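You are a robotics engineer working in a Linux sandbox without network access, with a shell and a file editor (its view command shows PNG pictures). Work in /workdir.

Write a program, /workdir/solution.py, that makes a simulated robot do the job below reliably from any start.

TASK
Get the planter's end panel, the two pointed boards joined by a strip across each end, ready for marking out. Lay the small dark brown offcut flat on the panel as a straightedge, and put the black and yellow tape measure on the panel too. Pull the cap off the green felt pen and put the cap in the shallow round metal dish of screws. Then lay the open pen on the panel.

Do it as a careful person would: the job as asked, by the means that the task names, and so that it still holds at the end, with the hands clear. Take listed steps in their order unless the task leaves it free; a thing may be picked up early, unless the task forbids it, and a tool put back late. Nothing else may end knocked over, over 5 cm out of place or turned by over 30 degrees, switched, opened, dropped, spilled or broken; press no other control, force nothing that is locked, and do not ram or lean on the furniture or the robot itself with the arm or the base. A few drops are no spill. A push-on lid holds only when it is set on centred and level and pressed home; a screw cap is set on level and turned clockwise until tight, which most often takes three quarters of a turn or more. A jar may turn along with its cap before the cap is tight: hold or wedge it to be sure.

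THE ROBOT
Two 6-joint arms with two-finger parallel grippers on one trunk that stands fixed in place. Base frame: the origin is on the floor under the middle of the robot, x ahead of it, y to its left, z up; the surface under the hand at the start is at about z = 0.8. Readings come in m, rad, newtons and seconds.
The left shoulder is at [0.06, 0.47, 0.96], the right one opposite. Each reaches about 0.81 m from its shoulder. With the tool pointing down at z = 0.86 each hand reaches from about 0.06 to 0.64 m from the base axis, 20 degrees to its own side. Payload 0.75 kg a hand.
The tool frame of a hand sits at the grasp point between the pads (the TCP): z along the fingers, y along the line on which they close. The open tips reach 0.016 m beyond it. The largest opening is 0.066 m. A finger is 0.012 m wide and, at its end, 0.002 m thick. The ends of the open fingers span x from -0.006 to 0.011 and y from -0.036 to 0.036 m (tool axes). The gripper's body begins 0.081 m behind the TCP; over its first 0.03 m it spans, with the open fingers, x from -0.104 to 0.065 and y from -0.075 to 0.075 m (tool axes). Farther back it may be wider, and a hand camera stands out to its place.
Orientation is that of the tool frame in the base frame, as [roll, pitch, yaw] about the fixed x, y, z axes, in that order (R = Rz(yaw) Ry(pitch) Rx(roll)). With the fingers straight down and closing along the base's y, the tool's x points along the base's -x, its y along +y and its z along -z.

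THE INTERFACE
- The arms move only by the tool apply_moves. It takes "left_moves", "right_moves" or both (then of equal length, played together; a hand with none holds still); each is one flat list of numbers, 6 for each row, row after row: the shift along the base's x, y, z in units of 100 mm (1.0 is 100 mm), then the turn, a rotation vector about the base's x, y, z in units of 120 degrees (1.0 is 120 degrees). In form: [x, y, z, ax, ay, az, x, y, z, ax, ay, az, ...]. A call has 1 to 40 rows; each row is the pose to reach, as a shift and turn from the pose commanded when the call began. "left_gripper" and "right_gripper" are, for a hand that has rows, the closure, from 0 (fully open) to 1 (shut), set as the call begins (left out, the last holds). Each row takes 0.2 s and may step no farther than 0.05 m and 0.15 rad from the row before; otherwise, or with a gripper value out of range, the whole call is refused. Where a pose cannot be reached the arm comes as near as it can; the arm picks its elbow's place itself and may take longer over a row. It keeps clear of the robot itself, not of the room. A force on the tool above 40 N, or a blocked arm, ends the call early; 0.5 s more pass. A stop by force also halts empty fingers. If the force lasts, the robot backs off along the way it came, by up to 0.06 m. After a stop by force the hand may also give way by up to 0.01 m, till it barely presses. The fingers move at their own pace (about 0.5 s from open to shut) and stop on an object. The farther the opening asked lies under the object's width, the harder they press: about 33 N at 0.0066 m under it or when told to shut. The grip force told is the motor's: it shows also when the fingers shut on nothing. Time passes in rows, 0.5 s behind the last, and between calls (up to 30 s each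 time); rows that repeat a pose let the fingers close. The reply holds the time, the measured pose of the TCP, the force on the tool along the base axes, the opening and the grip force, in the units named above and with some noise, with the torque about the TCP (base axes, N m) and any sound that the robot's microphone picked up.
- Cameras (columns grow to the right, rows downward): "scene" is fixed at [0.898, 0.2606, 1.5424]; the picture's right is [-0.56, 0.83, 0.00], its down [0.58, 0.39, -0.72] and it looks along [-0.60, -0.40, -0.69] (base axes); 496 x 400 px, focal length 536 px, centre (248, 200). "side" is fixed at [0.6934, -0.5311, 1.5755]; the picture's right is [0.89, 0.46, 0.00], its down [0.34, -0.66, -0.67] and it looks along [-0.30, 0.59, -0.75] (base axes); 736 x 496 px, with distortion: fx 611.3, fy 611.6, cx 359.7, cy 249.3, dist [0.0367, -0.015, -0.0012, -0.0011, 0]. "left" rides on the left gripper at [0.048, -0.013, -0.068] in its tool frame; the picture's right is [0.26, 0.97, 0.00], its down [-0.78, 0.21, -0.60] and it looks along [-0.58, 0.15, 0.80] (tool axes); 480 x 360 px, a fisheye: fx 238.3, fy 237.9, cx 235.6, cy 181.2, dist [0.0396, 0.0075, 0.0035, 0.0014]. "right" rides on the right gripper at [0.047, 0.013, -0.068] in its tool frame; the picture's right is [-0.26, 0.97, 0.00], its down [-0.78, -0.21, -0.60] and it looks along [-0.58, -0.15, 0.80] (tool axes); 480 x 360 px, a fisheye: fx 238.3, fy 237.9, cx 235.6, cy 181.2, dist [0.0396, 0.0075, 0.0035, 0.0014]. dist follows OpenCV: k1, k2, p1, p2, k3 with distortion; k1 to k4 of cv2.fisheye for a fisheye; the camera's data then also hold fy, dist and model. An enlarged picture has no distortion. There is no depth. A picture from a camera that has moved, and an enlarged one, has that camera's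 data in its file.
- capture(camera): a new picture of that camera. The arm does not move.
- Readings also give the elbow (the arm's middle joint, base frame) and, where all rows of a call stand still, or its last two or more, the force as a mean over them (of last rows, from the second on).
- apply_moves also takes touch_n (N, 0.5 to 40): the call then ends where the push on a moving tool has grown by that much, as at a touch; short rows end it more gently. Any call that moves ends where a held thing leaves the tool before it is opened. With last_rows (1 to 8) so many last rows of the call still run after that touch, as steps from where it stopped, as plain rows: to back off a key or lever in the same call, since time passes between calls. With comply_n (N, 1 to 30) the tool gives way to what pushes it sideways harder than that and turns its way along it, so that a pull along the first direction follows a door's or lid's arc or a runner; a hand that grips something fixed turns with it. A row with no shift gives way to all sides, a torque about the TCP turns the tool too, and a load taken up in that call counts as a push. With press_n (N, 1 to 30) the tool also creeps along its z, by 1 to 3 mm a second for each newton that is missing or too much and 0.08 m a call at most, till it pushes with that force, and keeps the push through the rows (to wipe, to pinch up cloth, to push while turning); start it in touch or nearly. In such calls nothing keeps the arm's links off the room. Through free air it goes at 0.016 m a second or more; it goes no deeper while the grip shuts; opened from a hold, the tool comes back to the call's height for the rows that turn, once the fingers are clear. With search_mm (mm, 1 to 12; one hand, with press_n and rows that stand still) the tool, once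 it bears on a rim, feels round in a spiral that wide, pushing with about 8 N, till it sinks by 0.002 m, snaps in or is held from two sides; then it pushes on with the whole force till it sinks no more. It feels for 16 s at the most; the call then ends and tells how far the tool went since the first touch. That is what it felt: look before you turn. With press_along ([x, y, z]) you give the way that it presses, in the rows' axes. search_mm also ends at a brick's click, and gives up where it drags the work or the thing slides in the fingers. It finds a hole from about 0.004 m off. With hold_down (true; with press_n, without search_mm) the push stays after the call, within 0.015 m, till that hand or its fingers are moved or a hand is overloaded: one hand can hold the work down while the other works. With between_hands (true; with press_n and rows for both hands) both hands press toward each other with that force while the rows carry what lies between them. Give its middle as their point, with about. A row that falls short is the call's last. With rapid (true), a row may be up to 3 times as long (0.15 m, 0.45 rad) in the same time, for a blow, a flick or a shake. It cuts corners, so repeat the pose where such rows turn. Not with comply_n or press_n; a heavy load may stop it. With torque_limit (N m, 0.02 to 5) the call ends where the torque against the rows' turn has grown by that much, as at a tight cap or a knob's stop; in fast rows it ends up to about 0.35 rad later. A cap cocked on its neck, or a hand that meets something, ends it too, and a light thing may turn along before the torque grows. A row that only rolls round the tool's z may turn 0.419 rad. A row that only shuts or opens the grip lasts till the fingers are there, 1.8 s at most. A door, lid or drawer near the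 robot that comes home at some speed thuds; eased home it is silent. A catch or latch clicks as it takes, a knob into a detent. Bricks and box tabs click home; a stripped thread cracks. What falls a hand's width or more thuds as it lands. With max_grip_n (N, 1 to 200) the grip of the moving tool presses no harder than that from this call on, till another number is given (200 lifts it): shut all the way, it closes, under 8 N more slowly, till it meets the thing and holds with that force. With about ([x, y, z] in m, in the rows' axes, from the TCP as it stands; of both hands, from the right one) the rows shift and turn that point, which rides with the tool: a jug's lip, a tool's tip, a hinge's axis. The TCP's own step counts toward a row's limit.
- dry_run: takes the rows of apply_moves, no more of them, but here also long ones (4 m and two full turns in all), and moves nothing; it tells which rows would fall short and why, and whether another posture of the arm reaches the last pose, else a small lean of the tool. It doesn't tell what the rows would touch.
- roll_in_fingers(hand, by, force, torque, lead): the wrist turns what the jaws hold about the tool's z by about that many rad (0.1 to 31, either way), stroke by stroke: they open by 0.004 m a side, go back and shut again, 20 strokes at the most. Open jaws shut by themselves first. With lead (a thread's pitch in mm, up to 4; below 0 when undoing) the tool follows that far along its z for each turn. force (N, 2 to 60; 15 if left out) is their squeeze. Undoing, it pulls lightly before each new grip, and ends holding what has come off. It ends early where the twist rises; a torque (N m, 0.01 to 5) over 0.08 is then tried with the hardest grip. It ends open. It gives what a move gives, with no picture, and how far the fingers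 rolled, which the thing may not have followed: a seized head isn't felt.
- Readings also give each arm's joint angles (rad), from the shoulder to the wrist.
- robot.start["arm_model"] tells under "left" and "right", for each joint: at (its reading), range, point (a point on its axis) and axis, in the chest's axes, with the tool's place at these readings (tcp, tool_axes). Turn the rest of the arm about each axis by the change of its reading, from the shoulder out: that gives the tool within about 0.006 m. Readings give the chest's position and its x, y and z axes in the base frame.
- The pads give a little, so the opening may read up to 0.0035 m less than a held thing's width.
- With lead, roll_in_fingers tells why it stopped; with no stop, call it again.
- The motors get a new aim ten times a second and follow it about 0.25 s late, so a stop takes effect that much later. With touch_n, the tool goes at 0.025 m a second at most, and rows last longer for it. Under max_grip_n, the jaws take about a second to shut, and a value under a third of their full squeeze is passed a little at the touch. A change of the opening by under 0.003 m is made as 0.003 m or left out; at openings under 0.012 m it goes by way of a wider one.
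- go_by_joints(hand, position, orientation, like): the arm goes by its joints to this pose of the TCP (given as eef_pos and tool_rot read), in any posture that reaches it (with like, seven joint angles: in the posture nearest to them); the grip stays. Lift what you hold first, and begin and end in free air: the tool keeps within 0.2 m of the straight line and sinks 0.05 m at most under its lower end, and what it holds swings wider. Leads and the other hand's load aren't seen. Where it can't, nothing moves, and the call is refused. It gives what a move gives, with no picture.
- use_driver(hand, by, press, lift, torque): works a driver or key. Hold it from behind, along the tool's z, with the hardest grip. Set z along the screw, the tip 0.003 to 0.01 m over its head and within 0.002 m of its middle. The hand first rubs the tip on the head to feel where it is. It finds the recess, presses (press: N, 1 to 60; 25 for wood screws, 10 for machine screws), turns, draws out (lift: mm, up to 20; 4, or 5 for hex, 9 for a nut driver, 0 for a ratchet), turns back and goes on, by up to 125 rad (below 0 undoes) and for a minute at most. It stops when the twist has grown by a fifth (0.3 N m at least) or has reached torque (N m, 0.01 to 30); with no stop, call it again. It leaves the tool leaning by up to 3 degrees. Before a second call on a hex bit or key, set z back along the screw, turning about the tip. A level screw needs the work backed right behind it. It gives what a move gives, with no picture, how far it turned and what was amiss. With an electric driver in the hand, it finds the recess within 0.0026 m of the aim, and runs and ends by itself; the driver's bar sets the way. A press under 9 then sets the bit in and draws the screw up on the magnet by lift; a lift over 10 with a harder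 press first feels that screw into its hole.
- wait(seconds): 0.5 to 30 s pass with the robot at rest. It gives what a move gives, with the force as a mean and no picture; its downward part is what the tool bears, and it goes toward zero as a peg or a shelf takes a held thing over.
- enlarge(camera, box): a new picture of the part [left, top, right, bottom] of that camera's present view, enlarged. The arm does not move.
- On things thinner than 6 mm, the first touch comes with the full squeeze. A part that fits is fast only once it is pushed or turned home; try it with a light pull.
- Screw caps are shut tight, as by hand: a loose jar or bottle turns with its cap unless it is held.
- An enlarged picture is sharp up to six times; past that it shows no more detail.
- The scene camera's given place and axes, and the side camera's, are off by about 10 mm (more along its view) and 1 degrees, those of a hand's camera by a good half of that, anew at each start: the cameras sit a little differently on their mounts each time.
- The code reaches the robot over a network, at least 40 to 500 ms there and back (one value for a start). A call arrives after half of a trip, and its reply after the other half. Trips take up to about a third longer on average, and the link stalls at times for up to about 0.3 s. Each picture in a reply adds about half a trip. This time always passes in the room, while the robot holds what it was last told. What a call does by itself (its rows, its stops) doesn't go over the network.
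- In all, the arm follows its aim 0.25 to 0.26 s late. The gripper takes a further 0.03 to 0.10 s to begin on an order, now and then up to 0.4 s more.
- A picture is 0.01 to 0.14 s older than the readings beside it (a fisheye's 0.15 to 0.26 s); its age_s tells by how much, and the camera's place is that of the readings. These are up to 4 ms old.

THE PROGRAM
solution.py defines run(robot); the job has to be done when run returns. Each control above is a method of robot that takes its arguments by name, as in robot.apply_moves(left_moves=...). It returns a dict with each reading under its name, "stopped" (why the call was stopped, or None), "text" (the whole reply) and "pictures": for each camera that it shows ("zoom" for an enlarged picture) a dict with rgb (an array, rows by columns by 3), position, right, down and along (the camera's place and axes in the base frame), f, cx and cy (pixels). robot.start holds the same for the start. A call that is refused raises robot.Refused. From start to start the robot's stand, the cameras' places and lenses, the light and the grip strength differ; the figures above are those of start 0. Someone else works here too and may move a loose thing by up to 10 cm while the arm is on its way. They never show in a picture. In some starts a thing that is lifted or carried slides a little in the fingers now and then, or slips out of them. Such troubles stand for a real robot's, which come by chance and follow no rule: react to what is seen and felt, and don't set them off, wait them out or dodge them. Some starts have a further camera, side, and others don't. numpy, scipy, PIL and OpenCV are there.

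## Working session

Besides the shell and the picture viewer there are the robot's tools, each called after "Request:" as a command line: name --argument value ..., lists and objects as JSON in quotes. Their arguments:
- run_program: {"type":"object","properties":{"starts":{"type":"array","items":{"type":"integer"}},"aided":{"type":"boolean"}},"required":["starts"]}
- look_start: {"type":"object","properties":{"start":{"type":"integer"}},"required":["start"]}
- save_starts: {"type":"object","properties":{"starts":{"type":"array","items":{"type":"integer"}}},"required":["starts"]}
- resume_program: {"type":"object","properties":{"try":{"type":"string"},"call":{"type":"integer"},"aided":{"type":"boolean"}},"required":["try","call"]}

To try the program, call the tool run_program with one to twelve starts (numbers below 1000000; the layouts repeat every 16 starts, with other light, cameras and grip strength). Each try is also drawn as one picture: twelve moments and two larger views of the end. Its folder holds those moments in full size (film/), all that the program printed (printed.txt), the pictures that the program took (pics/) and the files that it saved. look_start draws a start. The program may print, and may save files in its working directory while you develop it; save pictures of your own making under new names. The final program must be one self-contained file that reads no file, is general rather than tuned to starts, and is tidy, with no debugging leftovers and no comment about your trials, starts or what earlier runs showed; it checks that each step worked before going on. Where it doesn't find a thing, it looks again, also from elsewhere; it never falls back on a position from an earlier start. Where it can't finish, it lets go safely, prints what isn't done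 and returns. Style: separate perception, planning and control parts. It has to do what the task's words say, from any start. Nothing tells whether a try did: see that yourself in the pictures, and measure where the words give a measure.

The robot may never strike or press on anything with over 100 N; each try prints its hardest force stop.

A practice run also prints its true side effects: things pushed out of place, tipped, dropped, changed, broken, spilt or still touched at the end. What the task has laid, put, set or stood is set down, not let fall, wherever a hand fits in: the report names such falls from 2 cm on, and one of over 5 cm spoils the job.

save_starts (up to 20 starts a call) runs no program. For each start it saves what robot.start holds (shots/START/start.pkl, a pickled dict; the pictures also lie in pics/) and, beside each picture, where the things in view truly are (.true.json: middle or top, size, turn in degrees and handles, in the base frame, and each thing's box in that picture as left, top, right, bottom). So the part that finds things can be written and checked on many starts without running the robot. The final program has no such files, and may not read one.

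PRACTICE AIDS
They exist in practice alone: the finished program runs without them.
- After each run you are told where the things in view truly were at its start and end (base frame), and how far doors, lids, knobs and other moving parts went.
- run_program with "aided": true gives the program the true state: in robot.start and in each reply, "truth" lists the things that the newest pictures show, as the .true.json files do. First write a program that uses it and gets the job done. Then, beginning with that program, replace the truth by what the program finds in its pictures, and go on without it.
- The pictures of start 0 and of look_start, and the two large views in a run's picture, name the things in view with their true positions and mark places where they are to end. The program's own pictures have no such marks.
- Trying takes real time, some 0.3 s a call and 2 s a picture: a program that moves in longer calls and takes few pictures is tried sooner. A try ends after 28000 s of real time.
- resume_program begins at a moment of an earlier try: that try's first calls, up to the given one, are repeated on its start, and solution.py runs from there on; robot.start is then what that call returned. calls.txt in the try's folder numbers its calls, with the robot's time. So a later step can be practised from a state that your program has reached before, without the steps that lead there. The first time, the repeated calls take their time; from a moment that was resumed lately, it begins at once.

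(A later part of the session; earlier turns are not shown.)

View /tmp/a.png

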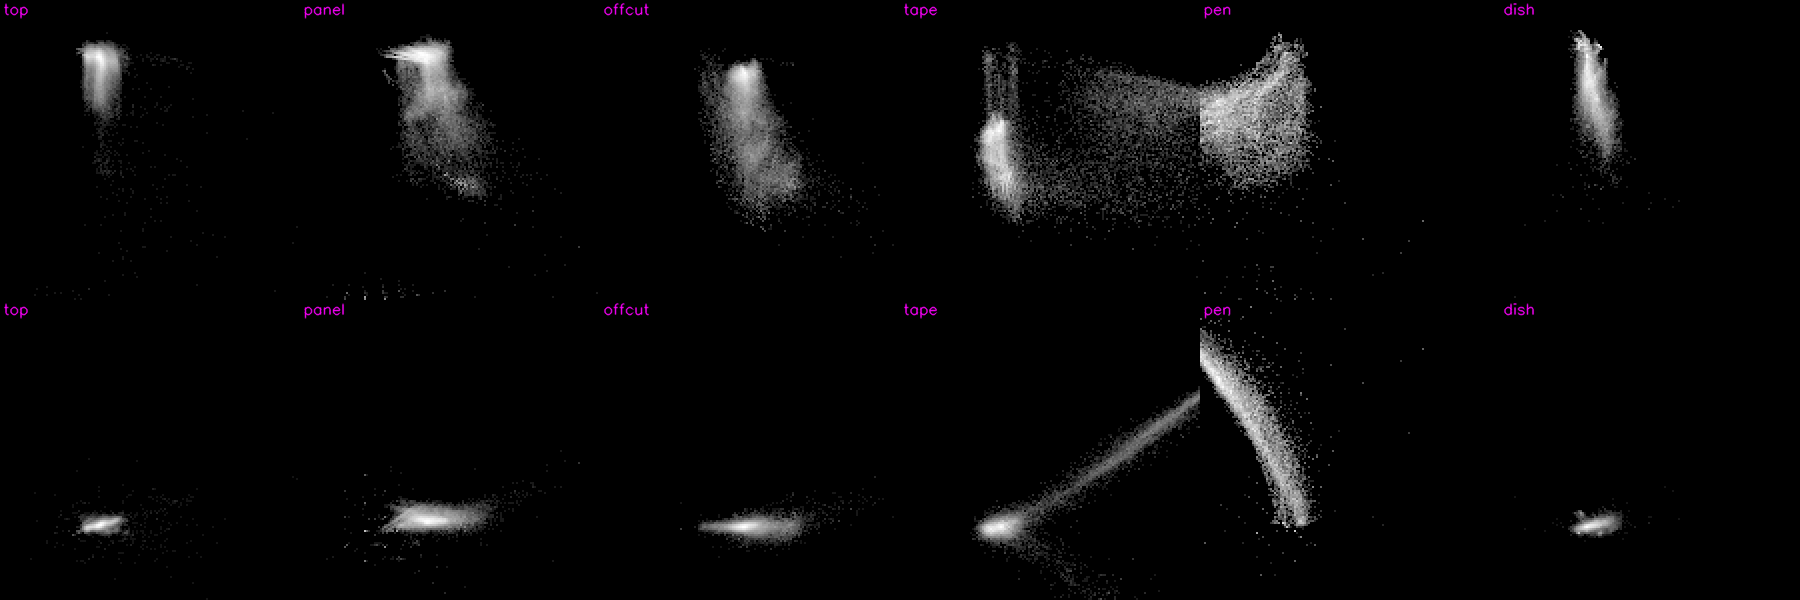

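```bash
cd /workdir && ls -la . src dev && wc -l src/*.py dev/*.py && cat build.sh
```

```text
.:
total 100
drwxr-xr-x  8 agent agent  4096 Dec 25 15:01 .
drwxr-xr-x 22 root  root   4096 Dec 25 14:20 ..
-rwxr-xr-x  1 agent agent   281 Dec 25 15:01 build.sh
drwxr-xr-x  2 agent agent  4096 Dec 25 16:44 dev
drwxr-xr-x  2 agent agent  4096 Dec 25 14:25 pics
drwxr-xr-x 21 agent agent  4096 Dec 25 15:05 runs
drwxr-xr-x 18 agent agent  4096 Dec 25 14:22 shots
-rw-r--r--  1 agent agent   706 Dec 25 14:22 show_truth.py
-rw-r--r--  1 agent agent 59257 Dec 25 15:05 solution.py
drwxr-xr-x  2 agent agent  4096 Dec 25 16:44 src
drwxr-xr-x  3 agent agent  4096 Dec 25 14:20 start0

dev:
total 13872
drwxr-xr-x 2 agent agent     4096 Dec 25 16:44 .
drwxr-xr-x 8 agent agent     4096 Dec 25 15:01 ..
-rw-r--r-- 1 agent agent     1782 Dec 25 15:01 aided.py
-rw-r--r-- 1 agent agent      841 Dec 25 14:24 base.py
-rw-r--r-- 1 agent agent      692 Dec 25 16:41 c1.py
-rw-r--r-- 1 agent agent     2001 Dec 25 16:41 c2.py
-rw-r--r-- 1 agent agent      816 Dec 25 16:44 c3.py
-rw-r--r-- 1 agent agent     2251 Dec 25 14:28 cam.py
-rw-r--r-- 1 agent agent 12456165 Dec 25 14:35 fingerviews.pkl
-rw-r--r-- 1 agent agent     5769 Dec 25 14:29 gmap.py
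-rw-r--r-- 1 agent agent      668 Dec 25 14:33 kin.py
-rw-r--r-- 1 agent agent     1751 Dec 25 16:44 lib.py
-rw-r--r-- 1 agent agent  1590000 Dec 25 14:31 map0.pkl
-rw-r--r-- 1 agent agent      735 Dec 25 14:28 mont.py
-rw-r--r-- 1 agent agent     1679 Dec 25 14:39 probe1.py
-rw-r--r-- 1 agent agent     4193 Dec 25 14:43 probe2.py
-rw-r--r-- 1 agent agent     1132 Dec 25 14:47 probe3.py
-rw-r--r-- 1 agent agent     3468 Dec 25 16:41 rec.py
-rw-r--r-- 1 agent agent      351 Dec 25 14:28 t1.py
-rw-r--r-- 1 agent agent     1590 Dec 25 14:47 t10.py
-rw-r--r-- 1 agent agent     1255 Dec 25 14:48 t11.py
-rw-r--r-- 1 agent agent     1288 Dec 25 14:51 t12.py
-rw-r--r-- 1 agent agent      481 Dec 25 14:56 t13.py
-rw-r--r-- 1 agent agent     1776 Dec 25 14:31 t2.py
-rw-r--r-- 1 agent agent     1734 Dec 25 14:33 t3.py
-rw-r--r-- 1 agent agent     2233 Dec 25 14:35 t4.py
-rw-r--r-- 1 agent agent      911 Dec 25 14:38 t5.py
-rw-r--r-- 1 agent agent      790 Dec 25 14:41 t6.py
-rw-r--r-- 1 agent agent      934 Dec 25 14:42 t7.py
-rw-r--r-- 1 agent agent      530 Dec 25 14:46 t8.py
-rw-r--r-- 1 agent agent     1462 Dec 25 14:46 t9.py
-rw-r--r-- 1 agent agent     4422 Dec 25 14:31 true_0.pkl
-rw-r--r-- 1 agent agent     4422 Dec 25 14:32 true_1.pkl
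-rw-r--r-- 1 agent agent     4422 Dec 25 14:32 true_5.pkl

src:
total 92
drwxr-xr-x 2 agent agent  4096 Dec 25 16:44 .
drwxr-xr-x 8 agent agent  4096 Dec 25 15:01 ..
-rw-r--r-- 1 agent agent  6690 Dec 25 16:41 10_geometry.py
-rw-r--r-- 1 agent agent  5871 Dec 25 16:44 15_shapes.py
-rw-r--r-- 1 agent agent 12591 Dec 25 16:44 20_views.py
-rw-r--r-- 1 agent agent  8575 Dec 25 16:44 30_finding.py
-rw-r--r-- 1 agent agent  1419 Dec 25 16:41 35_scene.py
-rw-r--r-- 1 agent agent 10154 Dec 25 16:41 40_planning.py
-rw-r--r-- 1 agent agent  6019 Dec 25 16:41 60_motion.py
-rw-r--r-- 1 agent agent 13689 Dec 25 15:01 70_job.py
   172 src/10_geometry.py
   137 src/15_shapes.py
   259 src/20_views.py
   159 src/30_finding.py
    31 src/35_scene.py
   196 src/40_planning.py
   124 src/60_motion.py
   314 src/70_job.py
    33 dev/aided.py
    15 dev/base.py
    11 dev/c1.py
    36 dev/c2.py
    13 dev/c3.py
    40 dev/cam.py
    92 dev/gmap.py
    13 dev/kin.py
    26 dev/lib.py
    12 dev/mont.py
    31 dev/probe1.py
    64 dev/probe2.py
    19 dev/probe3.py
    53 dev/rec.py
     7 dev/t1.py
    25 dev/t10.py
    18 dev/t11.py
    21 dev/t12.py
     9 dev/t13.py
    31 dev/t2.py
    27 dev/t3.py
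    33 dev/t4.py
    12 dev/t5.py
    12 dev/t6.py
    14 dev/t7.py
     8 dev/t8.py
    21 dev/t9.py
  2088 total
#!/bin/bash
cd /workdir
case $1 in
 aided) cat src/[0-9]*.py dev/aided.py dev/rec.py > solution.py;;
 dev) cat src/[0-9]*.py dev/rec.py > solution.py;;
 final) cat src/[0-9]*.py > solution.py;;
esac
python -c "import ast;ast.parse(open('solution.py').read())" && wc -l solution.py
```

```bash
cd /workdir && cat src/00*.py src/10_geometry.py src/15_shapes.py
```

```text
import itertools
import math
from dataclasses import dataclass
from functools import cached_property, lru_cache

import cv2
import numpy as np
from scipy import ndimage, optimize
from scipy.spatial import KDTree
from scipy.spatial.transform import Rotation

HANDS = ("left", "right")
SIDE = {"left": 1.0, "right": -1.0}
TOP = 0.8                                   # height of the work top
WORK = np.array([[0.18, -0.55], [0.86, 0.55]])   # corners of the part of the top that is searched
UP = np.array([0.0, 0.0, 1.0])


class Failure(Exception):
    """A step that could not be done."""


# ======================================================================================
# Geometry
# ======================================================================================

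def turn(vector):
    return cv2.Rodrigues(np.asarray(vector, float))[0]


def turn_of(matrix):
    return Rotation.from_matrix(matrix[:3, :3]).as_rotvec()


def angle_between(first, second):
    return np.linalg.norm(turn_of(second[:3, :3] @ first[:3, :3].T))


def frame(position=(0, 0, 0), rotation=np.eye(3)):
    pose = np.eye(4)
    pose[:3, :3], pose[:3, 3] = rotation, position
    return pose


def level(x, y, z, yaw=0.0):
    return frame((x, y, z), turn(UP * yaw))


def inverse(pose):
    return frame(-pose[:3, :3].T @ pose[:3, 3], pose[:3, :3].T)


def carry(pose, points):
    return np.asarray(points) @ pose[:3, :3].T + pose[:3, 3]


def shifted(pose, shift):
    return frame(pose[:3, 3] + shift, pose[:3, :3])


def heading(vector):
    return np.arctan2(vector[1], vector[0])


def wrapped(angle):
    return (angle + np.pi) % (2 * np.pi) - np.pi


def unit(vector):
    return vector / np.linalg.norm(vector, axis=-1, keepdims=True)


def pointing(yaw=0.0, lean=0.0, roll=0.0):
    """Tool axes: fingers down, swung ahead by lean and sideways by roll, facing yaw (degrees)."""
    swing = Rotation.from_euler("ZXY", [yaw, roll, -lean], degrees=True).as_matrix()
    return swing @ np.diag([-1.0, 1.0, -1.0])


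def corners(x, y, z):
    return np.array(list(itertools.product(x, y, z)), float)


class Arm:
    """Kinematics of one arm. `error` says how the real arm differs from its readings:
    joint zeros, shift and turn of its base, shift and turn of its camera."""

    SPREAD = np.repeat([0.02, 0.07, 0.008, 0.004, 0.006, 0.008], 3)
    JOINTS = [0, 1, 3, 4, 5, 6]

    def __init__(self, start, hand):
        model = start["arm_model"][hand]
        chest = frame(start["chest position"], np.array(start["chest axes"]).T)
        self.hand = hand
        self.home = np.array(model["at"])[self.JOINTS]
        self.limits = np.array(model["range"])[self.JOINTS]
        self.points = carry(chest, np.array(model["point"])[self.JOINTS])
        self.axes = unit(np.array(model["axis"])[self.JOINTS] @ chest[:3, :3].T)
        self.tool = chest @ frame(model["tcp"], Rotation.from_matrix(np.array(model["tool_axes"]).T).as_matrix())
        self.shoulder = self.points[1]
        self.wrist = carry(inverse(self.tool), self.points[4])
        self.span = np.linalg.norm(np.diff(self.points[[1, 2, 4]], axis=0), axis=1).sum()
        self.camera = inverse(self.read_pose(start)) @ camera_pose(start["pictures"][hand])
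        self.error = np.zeros(len(self.SPREAD))

    def read_pose(self, reply):
        axes = Rotation.from_euler("xyz", reply[self.hand + "_tool_rot"]).as_matrix()
        return frame(reply[self.hand + "_eef_pos"], axes)

    def chain(self, joints):
        """The tool's pose as it is read at these joint angles, and each joint's point and axis."""
        pose, points, axes = np.eye(4), [], []
        for point, axis, angle in zip(self.points, self.axes, joints - self.home):
            points.append(carry(pose, point))
            axes.append(pose[:3, :3] @ axis)
            rotation = turn(axis * angle)
            pose = pose @ frame(point - rotation @ point, rotation)
        return pose @ self.tool, np.array(points), np.array(axes)

    def solve(self, target, joints):
        """Joint angles near the given ones at which the tool is read at target, or None."""
        for _ in range(40):
            pose, points, axes = self.chain(joints)
            miss = np.r_[target[:3, 3] - pose[:3, 3], turn_of(target[:3, :3] @ pose[:3, :3].T)]
            if np.abs(miss).max() < 2e-5:
                return joints
            jacobian = np.c_[np.cross(axes, pose[:3, 3] - points), axes].T
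            step = np.linalg.solve(jacobian.T @ jacobian + 1e-6 * np.eye(6), jacobian.T @ miss)
            joints = joints + step * min(1.0, 0.4 / np.abs(step).max())
        return None

    def base(self, error):
        rotation = turn(error[9:12])
        return frame(self.shoulder - rotation @ self.shoulder + error[6:9], rotation)

    def true_pose(self, joints, error=None):
        error = self.error if error is None else error
        return self.base(error) @ self.chain(joints + error[:6])[0]

    def true_camera(self, joints, error):
        mount = frame(self.camera[:3, 3] + error[12:15], turn(error[15:18]) @ self.camera[:3, :3])
        return self.true_pose(joints, error) @ mount

    def friction(self, joints):
        """For each joint, how far its aim must lead it to move it, and how far it sags under its aim."""
        pose, points, axes = self.chain(joints)
        lever = np.cross(carry(pose, [0, 0, -0.12]) - points[1], -UP) @ axes[1]
        return (np.radians([0.12, 0.28 + 1.2 * abs(lever), 0.4, 0.08, 0.15, 0.12]),
                np.radians([0, -4.2 * lever, 0, 0, 0, 0]))

    def within_reach(self, pose):
        wrist = carry(pose, self.wrist) - self.shoulder
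        return shifted(pose, -unit(wrist) * max(np.linalg.norm(wrist) - (self.span - 0.01), 0))

    def joints_for(self, target, near=None):
        """Joint readings that bring the real tool to target, or None if it is out of reach."""
        wrist = carry(target, self.wrist) - self.shoulder
        if np.linalg.norm(wrist) > self.span - 0.008:
            return None
        seed = near
        if near is None:
            twist = wrapped(heading(-target[:3, 0]) - heading(wrist))
            seed = np.array([heading(wrist) * self.axes[0, 2], 0.4, 1.3, 0.0, 1.2, twist * SIDE[self.hand]])
        joints = self.solve(inverse(self.base(self.error)) @ target, seed + self.error[:6])
        if joints is None:
            return None
        if near is None and joints[4] < 0:
            joints = joints * [1, 1, 1, 1, -1, 1] + [0, 0, 0, np.pi, 0, np.pi]
        joints = wrapped(joints - self.error[:6])
        inside = (joints > self.limits[:, 0] + 0.08) & (joints < self.limits[:, 1] - 0.08)
        return joints if inside.all() else None


# ======================================================================================
# Shapes of the things and of the hands
# ======================================================================================

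def prism(outline, low, high):
    return np.array([(x, y, z) for z in (low, high) for x, y in outline], float)


def ring(radius, count=24):
    angles = 2 * np.pi * np.arange(count) / count
    return radius * np.c_[np.cos(angles), np.sin(angles)]


def rod(*sections):
    """A round part along x, from its sections (x, radius)."""
    return np.array([(x, y, z) for x, radius in sections for y, z in ring(radius, 12)])


def rounded(length, width, radius):
    arc = ring(radius, 16) @ turn(UP * np.pi / 16)[:2, :2]
    return arc + np.sign(arc) * (np.array([length, width]) / 2 - radius)


def filled(part, spacing):
    """Points along all lines between the corners of a convex part."""
    return np.concatenate([np.linspace(a, b, int(np.linalg.norm(b - a) / spacing) + 2)
                           for a, b in itertools.combinations(part, 2)])


@dataclass(frozen=True, eq=False)
class Shape:
    """A kind of thing as convex parts, with x along its length and z up."""
    colour: str
    parts: tuple
    width: float = 0.0          # between the fingers
    bite: float = 0.0           # how far below its middle the fingertips go
    spot: float = 0.0           # where along its length it is held
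    ends_differ: bool = False

    @property
    def sharp(self):
        """Whether it is known by its edges rather than by the border of its colour."""
        return self.colour not in ("black", "green")

    @cached_property
    def points(self):
        return np.concatenate(self.parts)

    @cached_property
    def rest(self):
        """Height of its origin over what it lies on."""
        return -self.points[:, 2].min()

    @cached_property
    def underside(self):
        low, high = self.points.min(axis=0), self.points.max(axis=0)
        return corners(*[np.linspace(low[k], high[k], int((high[k] - low[k]) / 0.008) + 2) for k in (0, 1)], low[2:])


@dataclass(frozen=True, eq=False)
class Thing:
    shape: Shape
    pose: np.ndarray

    @property
    def middle(self):
        return self.pose[:3, 3]

    @property
    def solids(self):
        return [carry(self.pose, part) for part in self.shape.parts]

    def moved(self, pose):
        return Thing(self.shape, pose @ self.pose)


def distance_between(first, second):
    """How far the outlines of two things of one kind are apart, seen from above."""
    if first.shape is DISH:
        return np.linalg.norm((first.middle - second.middle)[:2])
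    outlines = [np.concatenate(thing.solids)[:, :2] for thing in (first, second)]
    return KDTree(outlines[0]).query(outlines[1])[0].max()


BOARD = 0.019                                        # height of the panel's boards
BAY = np.array([[-0.142, -0.090], [0.062, 0.089]])   # the boards between the two strips, in the panel's axes
DISH_RADIUS, DISH_HEIGHT, DISH_FLOOR, DISH_FLOOR_RADIUS = 0.045, 0.015, 0.004, 0.036
SCREWS_TOP = 0.0125
CAP_AT = -0.0525                                     # the cap's middle on the capped pen
BARREL_AT = 0.006

PANEL = Shape("pale wood", (
    prism([(-0.183, -0.090), (0.148, -0.090), (0.188, -0.042), (0.148, 0.009), (-0.183, 0.009)], 0, BOARD),
    prism([(-0.183, 0.012), (0.142, 0.012), (0.178, 0.049), (0.142, 0.089), (-0.183, 0.089)], 0, BOARD),
    corners((-0.185, -0.142), (-0.056, 0.089), (BOARD, 0.037)),
    corners((0.062, 0.105), (-0.062, 0.088), (BOARD, 0.037))), ends_differ=True)
DISH = Shape("metal", (np.r_[prism(ring(0.039), 0, 0.002), prism(ring(DISH_RADIUS), 0.014, DISH_HEIGHT)],))
OFFCUT = Shape("dark wood", (corners((-0.051, 0.051), (-0.025, 0.025), (-0.0105, 0.0105)),), 0.050, 0.0065)
TAPE_CASE = prism(rounded(0.069, 0.054, 0.013), -0.017, 0.017)
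TAPE_STANDING = Shape("black", (TAPE_CASE[:, [0, 2, 1]],), 0.034, 0.008)
TAPE_LYING = Shape("black", (TAPE_CASE,), 0.054, 0.011)
CAP = Shape("green", (rod((-0.0185, 0.0045), (-0.016, 0.0052), (0.0185, 0.0052)),), 0.010, 0.007, -0.003)
BARREL = Shape("green", (rod((-0.065, 0.001), (-0.048, 0.0043), (0.065, 0.0043)),), 0.008, 0.006, 0.0, True)
PEN = Shape("green", (CAP.points + [CAP_AT, 0, 0], rod((-0.034, 0.0043), (0.071, 0.0043))),
            CAP.width, CAP.bite, CAP_AT + CAP.spot, True)

SHAPES = {"panel": (PANEL,), "dish": (DISH,), "offcut": (OFFCUT,), "tape": (TAPE_STANDING, TAPE_LYING),
          "pen": (PEN,), "cap": (CAP,), "open pen": (BARREL,)}

WIDEST = 0.066


def hand_parts(opening):
    """A hand as convex parts in its tool frame: both fingers, rail, front plate, camera and wrist."""
    finger = np.r_[corners((-0.002, 0.010), (0, 0.002), (0.0137,)), corners((-0.028, 0.028), (0, 0.033), (-0.06,))]
    finger += [0, max(opening, 0) / 2, 0]
    return [finger, finger * [1, -1, 1], corners((-0.036, 0.034), (-0.077, 0.077), (-0.108, -0.06)),
            np.r_[corners((-0.095, -0.03), (-0.025, 0.025), (-0.087,)),
                  corners((-0.112,), (-0.025, 0.025), (-0.118,)), corners((-0.06, -0.03), (-0.025, 0.025), (-0.155,))],
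            corners((0.03, 0.065), (-0.026, 0.026), (-0.1, -0.072)),
            corners((-0.035, 0.035), (-0.035, 0.035), (-0.2, -0.108))]


@lru_cache(maxsize=None)
def hand_points(opening):
    parts = hand_parts(opening)
    return np.concatenate([filled(part, 0.004) for part in parts[:2]] + [filled(part, 0.02) for part in parts[2:]])


def robot_parts(arm, joints, opening):
    """An arm and its hand as convex parts in the base frame; the fingers come first."""
    block = corners(*[(-0.055, 0.055)] * 3)
    links = arm.chain(joints + arm.error[:6])[1][[0, 1, 2, 4]]
    return ([carry(arm.true_pose(joints), part) for part in hand_parts(opening)]
            + [np.r_[a + block, b + block] for a, b in zip(links, links[1:])])

cat: 'src/00*.py': No such file or directory
```

```bash
cd /workdir && cat src/20_views.py src/30_finding.py src/35_scene.py
```

```text
# ======================================================================================
# Perception: pictures and calibration
# ======================================================================================

def camera_pose(picture):
    axes = np.array([picture["right"], picture["down"], picture["along"]], float).T
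    return frame(picture["position"], Rotation.from_matrix(axes).as_matrix())


def blur(image, sigma):
    return cv2.GaussianBlur(image.astype(np.float32), (0, 0), sigma)


def grown(mask, radius):
    disc = cv2.getStructuringElement(cv2.MORPH_ELLIPSE, (2 * radius + 1,) * 2)
    return cv2.dilate(mask.astype(np.uint8), disc) > 0


def sample(image, pixels, outside=0.0):
    """Values of an image at pixel places of any shape."""
    flat = pixels.reshape(-1, 2).astype(np.float32)
    count = len(flat)
    flat = np.pad(flat, ((0, -count % 512), (0, 0))).reshape(-1, 512, 2)
    values = cv2.remap(image, flat, None, cv2.INTER_LINEAR, borderValue=(outside,) * 4)
    return values.reshape(-1, *image.shape[2:])[:count].reshape(*pixels.shape[:-1], *image.shape[2:])


class Grid:
    """Square cells over a part of the top; rows run along x, columns along y."""

    def __init__(self, low, high, cell):
        self.low, self.cell = np.array(low[:2], float), cell
        self.shape = tuple(np.round((np.array(high[:2]) - self.low) / cell).astype(int))

    def place(self, index, z):
        xy = self.low + (np.asarray(index) + 0.5) * self.cell
        return np.concatenate([xy, np.broadcast_to(z, xy.shape[:-1])[..., None]], axis=-1)

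    def index(self, points):
        return (np.asarray(points)[..., :2] - self.low) / self.cell - 0.5

    def points(self, z):
        return self.place(np.moveaxis(np.indices(self.shape), 0, -1), z)


class View:
    """One picture with its lens and the best known pose of its camera."""

    def __init__(self, camera, picture, joints=None):
        self.camera, self.joints = camera, joints
        self.rgb = np.ascontiguousarray(picture["rgb"], np.uint8)
        self.told = self.pose = camera_pose(picture)
        self.focal = np.array([picture["f"], picture.get("fy", picture["f"])], float)
        self.centre = np.array([picture["cx"], picture["cy"]], float) - 0.5
        self.fisheye = picture.get("model") == "fisheye"
        self.distortion = np.array(picture.get("dist", np.zeros(5)), float)
        self.white = np.zeros(3)            # the bare top's tones in this camera
        self.robot, self.loads = {}, []     # the robot's parts, and what it held, when the picture was taken

    @property
    def eye(self):
        return self.pose[:3, 3]

    def project(self, points):
        x, y, z = np.moveaxis((np.asarray(points) - self.eye) @ self.pose[:3, :3], -1, 0)
        k = self.distortion
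        if self.fisheye:
            radius = np.hypot(x, y) + 1e-12
            angle = np.arctan2(radius, z)
            s = angle * angle
            scale = angle * (1 + s * (k[0] + s * (k[1] + s * (k[2] + s * k[3])))) / radius
            x, y = x * scale, y * scale
        else:
            x, y = x / np.maximum(z, 1e-3), y / np.maximum(z, 1e-3)
            s = np.minimum(x * x + y * y, 1.5)
            scale = 1 + s * (k[0] + s * (k[1] + s * k[4]))
            x, y = (x * scale + 2 * k[2] * x * y + k[3] * (s + 2 * x * x),
                    y * scale + 2 * k[3] * x * y + k[2] * (s + 2 * y * y))
        return np.stack([x, y], axis=-1) * self.focal + self.centre

    def shows(self, pixels, margin=2):
        size = np.array(self.rgb.shape[1::-1]) - 1
        return ((pixels > margin) & (pixels < size - margin)).all(axis=-1)

    def grain(self, points):
        """Size of a pixel at these points, in metres across the line of sight."""
        return np.linalg.norm(points - self.eye, axis=-1) / self.focal[0]

    def tones(self):
        """Lightness, warmth and greenness of each pixel, against those of the bare top."""
        mix = np.array([[1 / 3, 1 / 3, 1 / 3], [1, 0, -1], [-0.5, 1, -0.5]])
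        return (np.log(blur(self.rgb, 0.7) + 8) @ mix.T - self.white).astype(np.float32)

    @cached_property
    def clear(self):
        """The pixels that the robot and its loads leave free."""
        covered = np.zeros(self.rgb.shape[:2], np.uint8)
        solids = [part for hand, parts in self.robot.items() for part in (parts[:2] if hand == self.camera else parts)]
        for solid in solids + self.loads:
            points = filled(solid, 0.03) if len(solid) < 20 else solid
            points = points[(points - self.eye) @ self.pose[:3, 2] > 0.005]
            points = (points[:, None] + corners(*[(-0.002, 0.002)] * 3)).reshape(-1, 3)
            if len(points):
                cv2.fillConvexPoly(covered, cv2.convexHull(self.project(points).clip(-9999, 9999).astype(np.int32)), 1)
        return np.pad(~grown(covered, 3)[3:-3, 3:-3], 3).astype(np.float32)

    def sees(self, points):
        return (sample(self.clear, self.project(points)) > 0.5) & ((points - self.eye) @ self.pose[:3, 2] > 0.01)


def onto_top(pose, rays):
    rays = rays @ pose[:3, :3].T
    return pose[:2, 3] + rays[:, :2] * ((TOP - pose[2, 3]) / rays[:, 2:])


class Rig:
    """Calibrates arms and cameras together by making the top's texture agree in all pictures."""

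    GRID = Grid(WORK[0], WORK[1], 0.0016)
    PATCH = 11
    FIXED_SPREAD = np.repeat([0.01, 0.01], 3)

    def __init__(self, start):
        self.arms = {hand: Arm(start, hand) for hand in HANDS}
        self.fixed = {name: np.zeros(6) for name in ("scene", "side") if name in start["pictures"]}
        self.white = {camera: np.zeros(3) for camera in (*self.arms, *self.fixed)}
        self.views, self.ties = [], {}

    def view(self, camera, picture, joints=None):
        if camera in self.arms:
            arm = self.arms[camera]
            joints = arm.solve(camera_pose(picture) @ inverse(arm.camera), joints)
        view = View(camera, picture, joints)
        view.pose, view.white = self.pose_of(view, self.errors()), self.white[camera]
        return view

    def errors(self):
        return {**{hand: arm.error for hand, arm in self.arms.items()}, **self.fixed}

    def pose_of(self, view, errors):
        error = errors[view.camera]
        if view.camera in self.arms:
            return self.arms[view.camera].true_camera(view.joints, error)
        return frame(view.told[:3, 3] + error[:3], turn(error[3:]) @ view.told[:3, :3])

    def texture(self, view):
        """The bare top's fine pattern as this view shows it from above, and where it shows it."""
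        points = self.GRID.points(TOP)
        pixels = view.project(points)
        grain = view.grain(points)
        slant = np.linalg.norm(points - view.eye, axis=-1) / (view.eye[2] - TOP)
        image = np.log(view.rgb + np.float32(8))
        image = np.where((grain < 0.0008)[..., None], sample(blur(image, 1.2), pixels), sample(image, pixels))
        grey = image.mean(axis=-1)
        bare = view.shows(pixels) & (grain * slant < 0.005) & (grey > np.log(60))
        if not bare.any():
            return np.zeros_like(grey), bare
        tint = np.diff(image, axis=-1)
        tint = np.abs(tint - np.median(tint[bare], axis=0))
        bare &= (tint[..., 0] < 0.07) & (tint[..., 1] < 0.12) & (grey > np.median(grey[bare]) - 0.75)
        bare = ~grown(~grown(bare, 1), 3)

        def mean(values, sigma):
            return blur(values * bare, sigma) / (blur(bare, sigma) + 1e-4)

        pattern = mean(grey, 1.0) - mean(grey, 4.5)
        return bare * pattern / np.sqrt(mean(pattern ** 2, 8.0) + 0.008 ** 2), bare

    def match(self, first, second, reach):
        """Places on the top that look alike in two textures, at most `reach` metres apart."""
        (pattern, bare), (other, other_bare) = first, second
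        half, span = self.PATCH, int(reach / self.GRID.cell) + 1
        size = 2 * half + 1
        cover = cv2.blur(bare.astype(np.float32), (size, size), borderType=cv2.BORDER_CONSTANT)
        usable = (cover > 0.75) & (cv2.blur(other_bare.astype(np.float32), (size + span,) * 2) > 0.5)
        cells = np.argwhere(usable[half:-half:8, half:-half:8]) * 8 + half
        other = np.pad(other, span)
        pairs = []
        for i, j in cells[::len(cells) // 150 + 1]:
            window = other[i - half:i + half + 2 * span + 1, j - half:j + half + 2 * span + 1]
            score = cv2.matchTemplate(window, pattern[i - half:i + half + 1, j - half:j + half + 1], cv2.TM_CCORR)
            a, b = np.unravel_index(score.argmax(), score.shape)
            if score[a, b] > 0.35 * size ** 2 and 0 < min(a, b) and max(a, b) < 2 * span:
                before, after = score[[a - 1, a], [b, b - 1]], score[[a + 1, a], [b, b + 1]]
                fine = 0.5 * (before - after) / (before + after - 2 * score[a, b] - 1e-6)
                pairs.append([(i, j), (i + a - span + fine[0], j + b - span + fine[1])])
        if len(pairs) < 12:
            return None
        pairs = self.GRID.place(np.array(pairs, float), TOP)
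        _, agree = cv2.findHomography(pairs[:, 0, :2], pairs[:, 1, :2], cv2.RANSAC, 0.0015, maxIters=3000)
        pairs = pairs[agree[:, 0] > 0] if agree is not None else pairs[:0]
        return pairs[::len(pairs) // 60 + 1] if len(pairs) >= 12 else None

    def tie(self, pairs, reach):
        """Finds common places for these pairs of views and keeps them as rays of both cameras."""
        textures = {view: self.texture(view) for view in {view for pair in pairs for view in pair}}
        found = 0
        for pair in pairs:
            places = self.match(textures[pair[0]], textures[pair[1]], reach)
            self.ties.pop(pair, None)
            if places is not None:
                self.ties[pair] = [carry(inverse(view.pose), places[:, k]) for k, view in enumerate(pair)]
                found += 1
        return found

    def adjust(self):
        """Least squares over all ties; returns their median miss in metres."""
        known = self.errors()
        cuts = np.cumsum([len(error) for error in known.values()])[:-1]
        spread = np.concatenate([Arm.SPREAD if name in self.arms else self.FIXED_SPREAD for name in known])

        def misses(scaled):
            errors = dict(zip(known, np.split(scaled * spread, cuts)))
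            poses = {view: self.pose_of(view, errors) for view in self.views}
            return np.concatenate([onto_top(poses[a], rays[0]) - onto_top(poses[b], rays[1])
                                   for (a, b), rays in self.ties.items()])

        scaled = np.concatenate(list(known.values())) / spread
        for _ in range(8):
            miss = misses(scaled)
            length = np.linalg.norm(miss, axis=1)
            weight = 1 / np.sqrt(0.0015 ** 2 + 3 * length ** 2)[:, None]
            slopes = np.array([((misses(scaled + nudge) - miss) * weight).ravel() / 1e-3
                               for nudge in 1e-3 * np.eye(len(scaled))])
            step = np.linalg.solve(slopes @ slopes.T + np.eye(len(scaled)), slopes @ (miss * weight).ravel() + scaled)
            scaled -= step
            if np.abs(step).max() < 0.02:
                break
        for error, value in zip(known.values(), np.split(scaled * spread, cuts)):
            error[:] = value
        for view in self.views:
            view.pose = self.pose_of(view, known)
        return np.median(np.linalg.norm(misses(scaled), axis=1))

    def add(self, view, reach):
        """Takes a view into the calibration; tells whether it could be tied to an earlier one."""
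        fixed = [other for other in self.views if other.camera in self.fixed]
        moving = [other for other in self.views if other.camera in self.arms]
        moving.sort(key=lambda other: np.linalg.norm(other.eye - view.eye))
        self.views.append(view)
        tied = self.tie([(view, other) for other in fixed + moving[:2]], reach)
        if tied:
            self.adjust()
        return tied > 0

    def polish(self):
        """Matches all views again from their corrected poses."""
        self.tie([(b, a) for a, b in itertools.combinations(self.views, 2)], 0.006)
        return self.adjust() if self.ties else np.inf

    def balance(self):
        """Notes how the bare top looks in each camera."""
        for camera, white in self.white.items():
            tones = [sample(view.tones(), view.project(self.GRID.points(TOP)[self.texture(view)[1]]))
                     for view in self.views if view.camera == camera and self.texture(view)[1].any()]
            if tones:
                white += np.median(np.concatenate(tones), axis=0)


# ======================================================================================
# Perception: finding things
# ======================================================================================

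def ramp(values, low, high):
    return np.clip((values - low) / (high - low), 0, 1)


@lru_cache(maxsize=40)
def likeness(view, colour):
    """How much each pixel looks like a material, from 0 to 1."""
    light, warm, green = np.moveaxis(view.tones(), -1, 0)
    if colour == "green":
        return ramp(green - 0.5 * warm, 0.05, 0.4)
    if colour == "black":
        return np.maximum(ramp(light, -0.4, -0.9) * ramp(warm, 0.22, 0.1), ramp(np.minimum(green, warm / 2), 0.12, 0.25))
    if colour == "pale wood":
        return ramp(warm, 0.04, 0.14)
    if colour == "dark wood":
        return ramp(warm, 0.08, 0.2) * ramp(light, -0.05, -0.3) * ramp(blur(green - 0.1 * warm, 1.2), 0.0, -0.025)
    busy = np.abs(light - blur(light, 3))
    return ramp(blur(busy, 1.5), 0.025, 0.08) * ramp(blur(np.abs(warm + 0.05) + np.abs(green), 1.5), 0.2, 0.1)


@lru_cache(maxsize=40)
def contrasts(view):
    return view.tones() / np.float32([0.12, 0.06, 0.03])


def from_above(views, colour, grid, z):
    """The likeness to a material at height z, as the mean over the views."""
    points = grid.points(z)
    total, weights = np.zeros(grid.shape), np.zeros(grid.shape)
    for view in views:
        steep = (view.eye[2] - z) / np.linalg.norm(points - view.eye, axis=-1)
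        weight = view.sees(points) * ramp(steep, 0.35, 0.9) ** 2 / (1 + view.grain(points) / 0.001)
        total += weight * sample(likeness(view, colour), view.project(points))
        weights += weight
    return (total / (weights + 0.01)).astype(np.float32)


def guesses(shape, views, grid, base, count):
    """Poses of a shape lying at height base where its colour fills it best and stops at its outline."""
    slice_at = DISH_HEIGHT if shape is DISH else BOARD if shape is PANEL else shape.rest
    seen = from_above(views, shape.colour, grid, base + slice_at)
    reach = np.linalg.norm(shape.points[:, :2], axis=1).max()
    half, rim = int(reach / grid.cell) + 8, 3 if shape.colour == "green" else 6
    steps = 1 if shape is DISH else int(np.clip(reach / 0.002, 18, 45))
    yaws = np.arange(steps * (2 if shape is PANEL else 1)) * np.pi / steps
    scores = []
    for yaw in yaws:
        inside = np.zeros((2 * half + 1,) * 2, np.uint8)
        for solid in Thing(shape, level(0, 0, 0, yaw)).solids:
            cv2.fillConvexPoly(inside, cv2.convexHull(np.round(solid[:, 1::-1] / grid.cell + half).astype(np.int32)), 1)
        round_it = grown(inside, rim) & (inside == 0)
        kernel = (inside / inside.sum() - round_it / round_it.sum()).astype(np.float32)
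        scores.append(cv2.filter2D(seen, -1, kernel, borderType=cv2.BORDER_CONSTANT))
    best, yaw = np.max(scores, axis=0), yaws[np.argmax(scores, axis=0)]
    cells = np.argwhere((best == ndimage.maximum_filter(best, 11)) & (best > max(0.08, 0.4 * best.max())))
    cells = cells[np.argsort(-best[tuple(cells.T)])[:count]]
    return [Thing(shape, level(*grid.place(cell, base + shape.rest), yaw[tuple(cell)])) for cell in cells]


def edges_of(thing, eye):
    """Points on a thing's outline and upper edges as seen from eye, and the way out across the edge at each."""
    points, normals = [], []
    spacing = 0.008 if thing.shape is PANEL else 0.0025
    for part, solid in zip(thing.shape.parts, thing.solids):
        sight = unit(solid.mean(axis=0) - eye)
        flat = (solid - eye) @ np.linalg.svd(sight[None])[2][1:].T / ((solid - eye) @ sight)[:, None]
        groups = [np.arange(len(part))]
        if thing.shape.sharp:
            groups.append(np.flatnonzero(part[:, 2] == part[:, 2].max()))
        for group in groups:
            loop = solid[group[cv2.convexHull(flat[group].astype(np.float32), returnPoints=False)[:, 0]]]
            sides = np.roll(loop, -1, axis=0) - loop
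            across = np.cross(unit(loop - eye), sides)
            lengths = np.linalg.norm(across, axis=1) + 1e-9
            across *= np.sign((across * (loop - loop.mean(axis=0))).sum()) / lengths[:, None]
            ends = np.cumsum(lengths)
            along = np.arange(spacing / 2, ends[-1], spacing)
            side = np.searchsorted(ends, along)
            points.append(loop[side] + sides[side] * (1 - (ends[side] - along) / lengths[side])[:, None])
            normals.append(across[side])
    return np.concatenate(points), np.concatenate(normals)


def measure(thing, view, reach):
    """For the edge points that a view shows: their places and normals, how far out the picture has the edge,
    how clearly it has it, and the uncertainty of that distance."""
    points, normals = edges_of(thing, view.eye)
    share = view.sees(points)
    points, normals, grain = points[share], normals[share], view.grain(points[share])
    if len(points) < 8:
        return None
    ticks = np.maximum(reach / 8, 0.6 * grain)[:, None] * np.arange(-15, 16)
    pixels = view.project(points[:, None] + ticks[..., None] * normals[:, None])
    values = sample(contrasts(view) if thing.shape.sharp else likeness(view, thing.shape.colour), pixels)
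    step = (values[:, :-4] + values[:, 1:-3] - values[:, 3:-1] - values[:, 4:]) / 2
    step = np.linalg.norm(step, axis=-1) if thing.shape.sharp else 5 * np.maximum(step, 0)
    step *= ndimage.minimum_filter1d(sample(view.clear, pixels), 5)[:, 2:-2]
    peak = (step[:, 1:-1] >= step[:, :-2]) & (step[:, 1:-1] > step[:, 2:])
    ticks, strength = ticks[:, 3:-3], (step / (step + 1))[:, 1:-1] * peak
    rows, best = np.arange(len(points)), (strength ** 2 * np.exp(-0.5 * (np.arange(-12, 13) / 8) ** 2)).argmax(axis=1)
    before, top, after = (step[rows, best + k] for k in range(3))
    fine = np.clip(0.5 * (after - before) / (2 * top - before - after + 1e-6), -0.5, 0.5)
    offsets = ticks[rows, best] + fine * (ticks[:, 1] - ticks[:, 0])
    return points, normals, offsets, strength[rows, best], np.hypot(0.0006, 0.8 * grain)


def best_views(thing, views, count=6):
    def worth(view):
        points = edges_of(thing, view.eye)[0]
        return (view.sees(points) * unit(view.eye - points)[:, 2] / (0.0005 + view.grain(points))).mean()

    return sorted(views, key=worth, reverse=True)[:count]


RESTING = np.array([0.02, 0.02, 1e-5, 1e-5, 1e-5, 0.3])     # how far a fit may shift and turn a thing, in its own axes
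LOOSE = np.array([0.02, 0.02, 0.005, 0.1, 0.1, 0.3])


def fit(thing, views, freedom, reach=0.008):
    """Moves a thing until its edges lie on those in the pictures."""
    first = thing.pose
    for reach in np.geomspace(reach, 0.002, 7):
        found = [edges for edges in (measure(thing, view, reach) for view in views) if edges]
        if not found:
            break
        points, normals, offsets, strength, doubt = (np.concatenate(column) for column in zip(*found))
        slopes = np.c_[normals @ thing.pose[:3, :3], np.cross(points - thing.middle, normals) @ thing.pose[:3, :3]]
        slopes *= freedom
        gone = inverse(first) @ thing.pose
        gone, change = np.r_[gone[:3, 3], turn_of(gone)] / freedom, np.zeros(6)
        for scale in (1.0, 0.5, 0.25, 0.25):
            spread = doubt ** 2 + (scale * reach) ** 2
            weights = 0.1 * ramp(strength, 0.35, 0.7) * spread / (spread + (offsets - slopes @ change) ** 2) ** 2
            change = np.linalg.solve(slopes.T * weights @ slopes + np.eye(6), slopes.T * weights @ offsets - gone)
        change *= freedom
        thing = Thing(thing.shape, thing.pose @ frame(change[:3], turn(change[3:])))
    return thing


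def support(thing, views):
    """How well the pictures bear a thing out, from 0 to 1, and how many views' worth of its edges they show."""
    scores = []
    for view in views:
        edges = measure(thing, view, 0.002)
        if edges:
            points, _, offsets, strength, doubt = edges
            inner = points + 0.3 * (points.mean(axis=0) - points) * (thing.shape.colour != "green")
            if thing.shape.colour == "green":
                inner = thing.middle + np.outer((points - thing.middle) @ thing.pose[:3, 0], thing.pose[:3, 0])
            colour = sample(likeness(view, thing.shape.colour), view.project(inner[view.sees(inner)])).mean() if view.sees(inner).any() else 0
            scores.append(((ramp(strength, 0.4, 0.6) * np.exp(-0.5 * (offsets / (1.5 * doubt)) ** 2)).mean(), colour,
                           len(points) / len(edges_of(thing, view.eye)[0])))
    return np.array(scores).reshape(-1, 3)


class Scene:
    """What is known of the top: the things of the job, the screws in the dish and other clutter."""

    def __init__(self):
        self.things, self.clutter = {}, []
        self.screws = np.zeros((0, 3))

    def solids(self, without=None):
        solids = list(self.clutter)
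        for name, thing in self.things.items():
            if name == "dish":
                inner, outer = ring(DISH_RADIUS - 0.003), ring(DISH_RADIUS)
                parts = [prism(np.r_[inner[[k - 1, k]], outer[[k - 1, k]]], 0, DISH_HEIGHT) for k in range(len(outer))]
                parts.append(prism(inner, 0, SCREWS_TOP))
                solids += [thing.middle + part for part in parts]
            elif name != without:
                solids += thing.solids
        return solids

    def in_place(self, name):
        """Whether the cap is in the dish, or another thing lies flat on the panel's boards."""
        thing = self.things[name]
        if name == "cap":
            offset = thing.middle - self.things["dish"].middle
            return np.hypot(*offset[:2]) < DISH_FLOOR_RADIUS and offset[2] < DISH_HEIGHT + CAP.width
        pose = inverse(self.things["panel"].pose) @ thing.pose
        outline = carry(pose, thing.shape.points)[:, :2]
        return ((outline > BAY[0] - 0.006).all() and (outline < BAY[1] + 0.006).all()
                and abs(pose[2, 3] - thing.shape.rest - BOARD) < 0.006)
```

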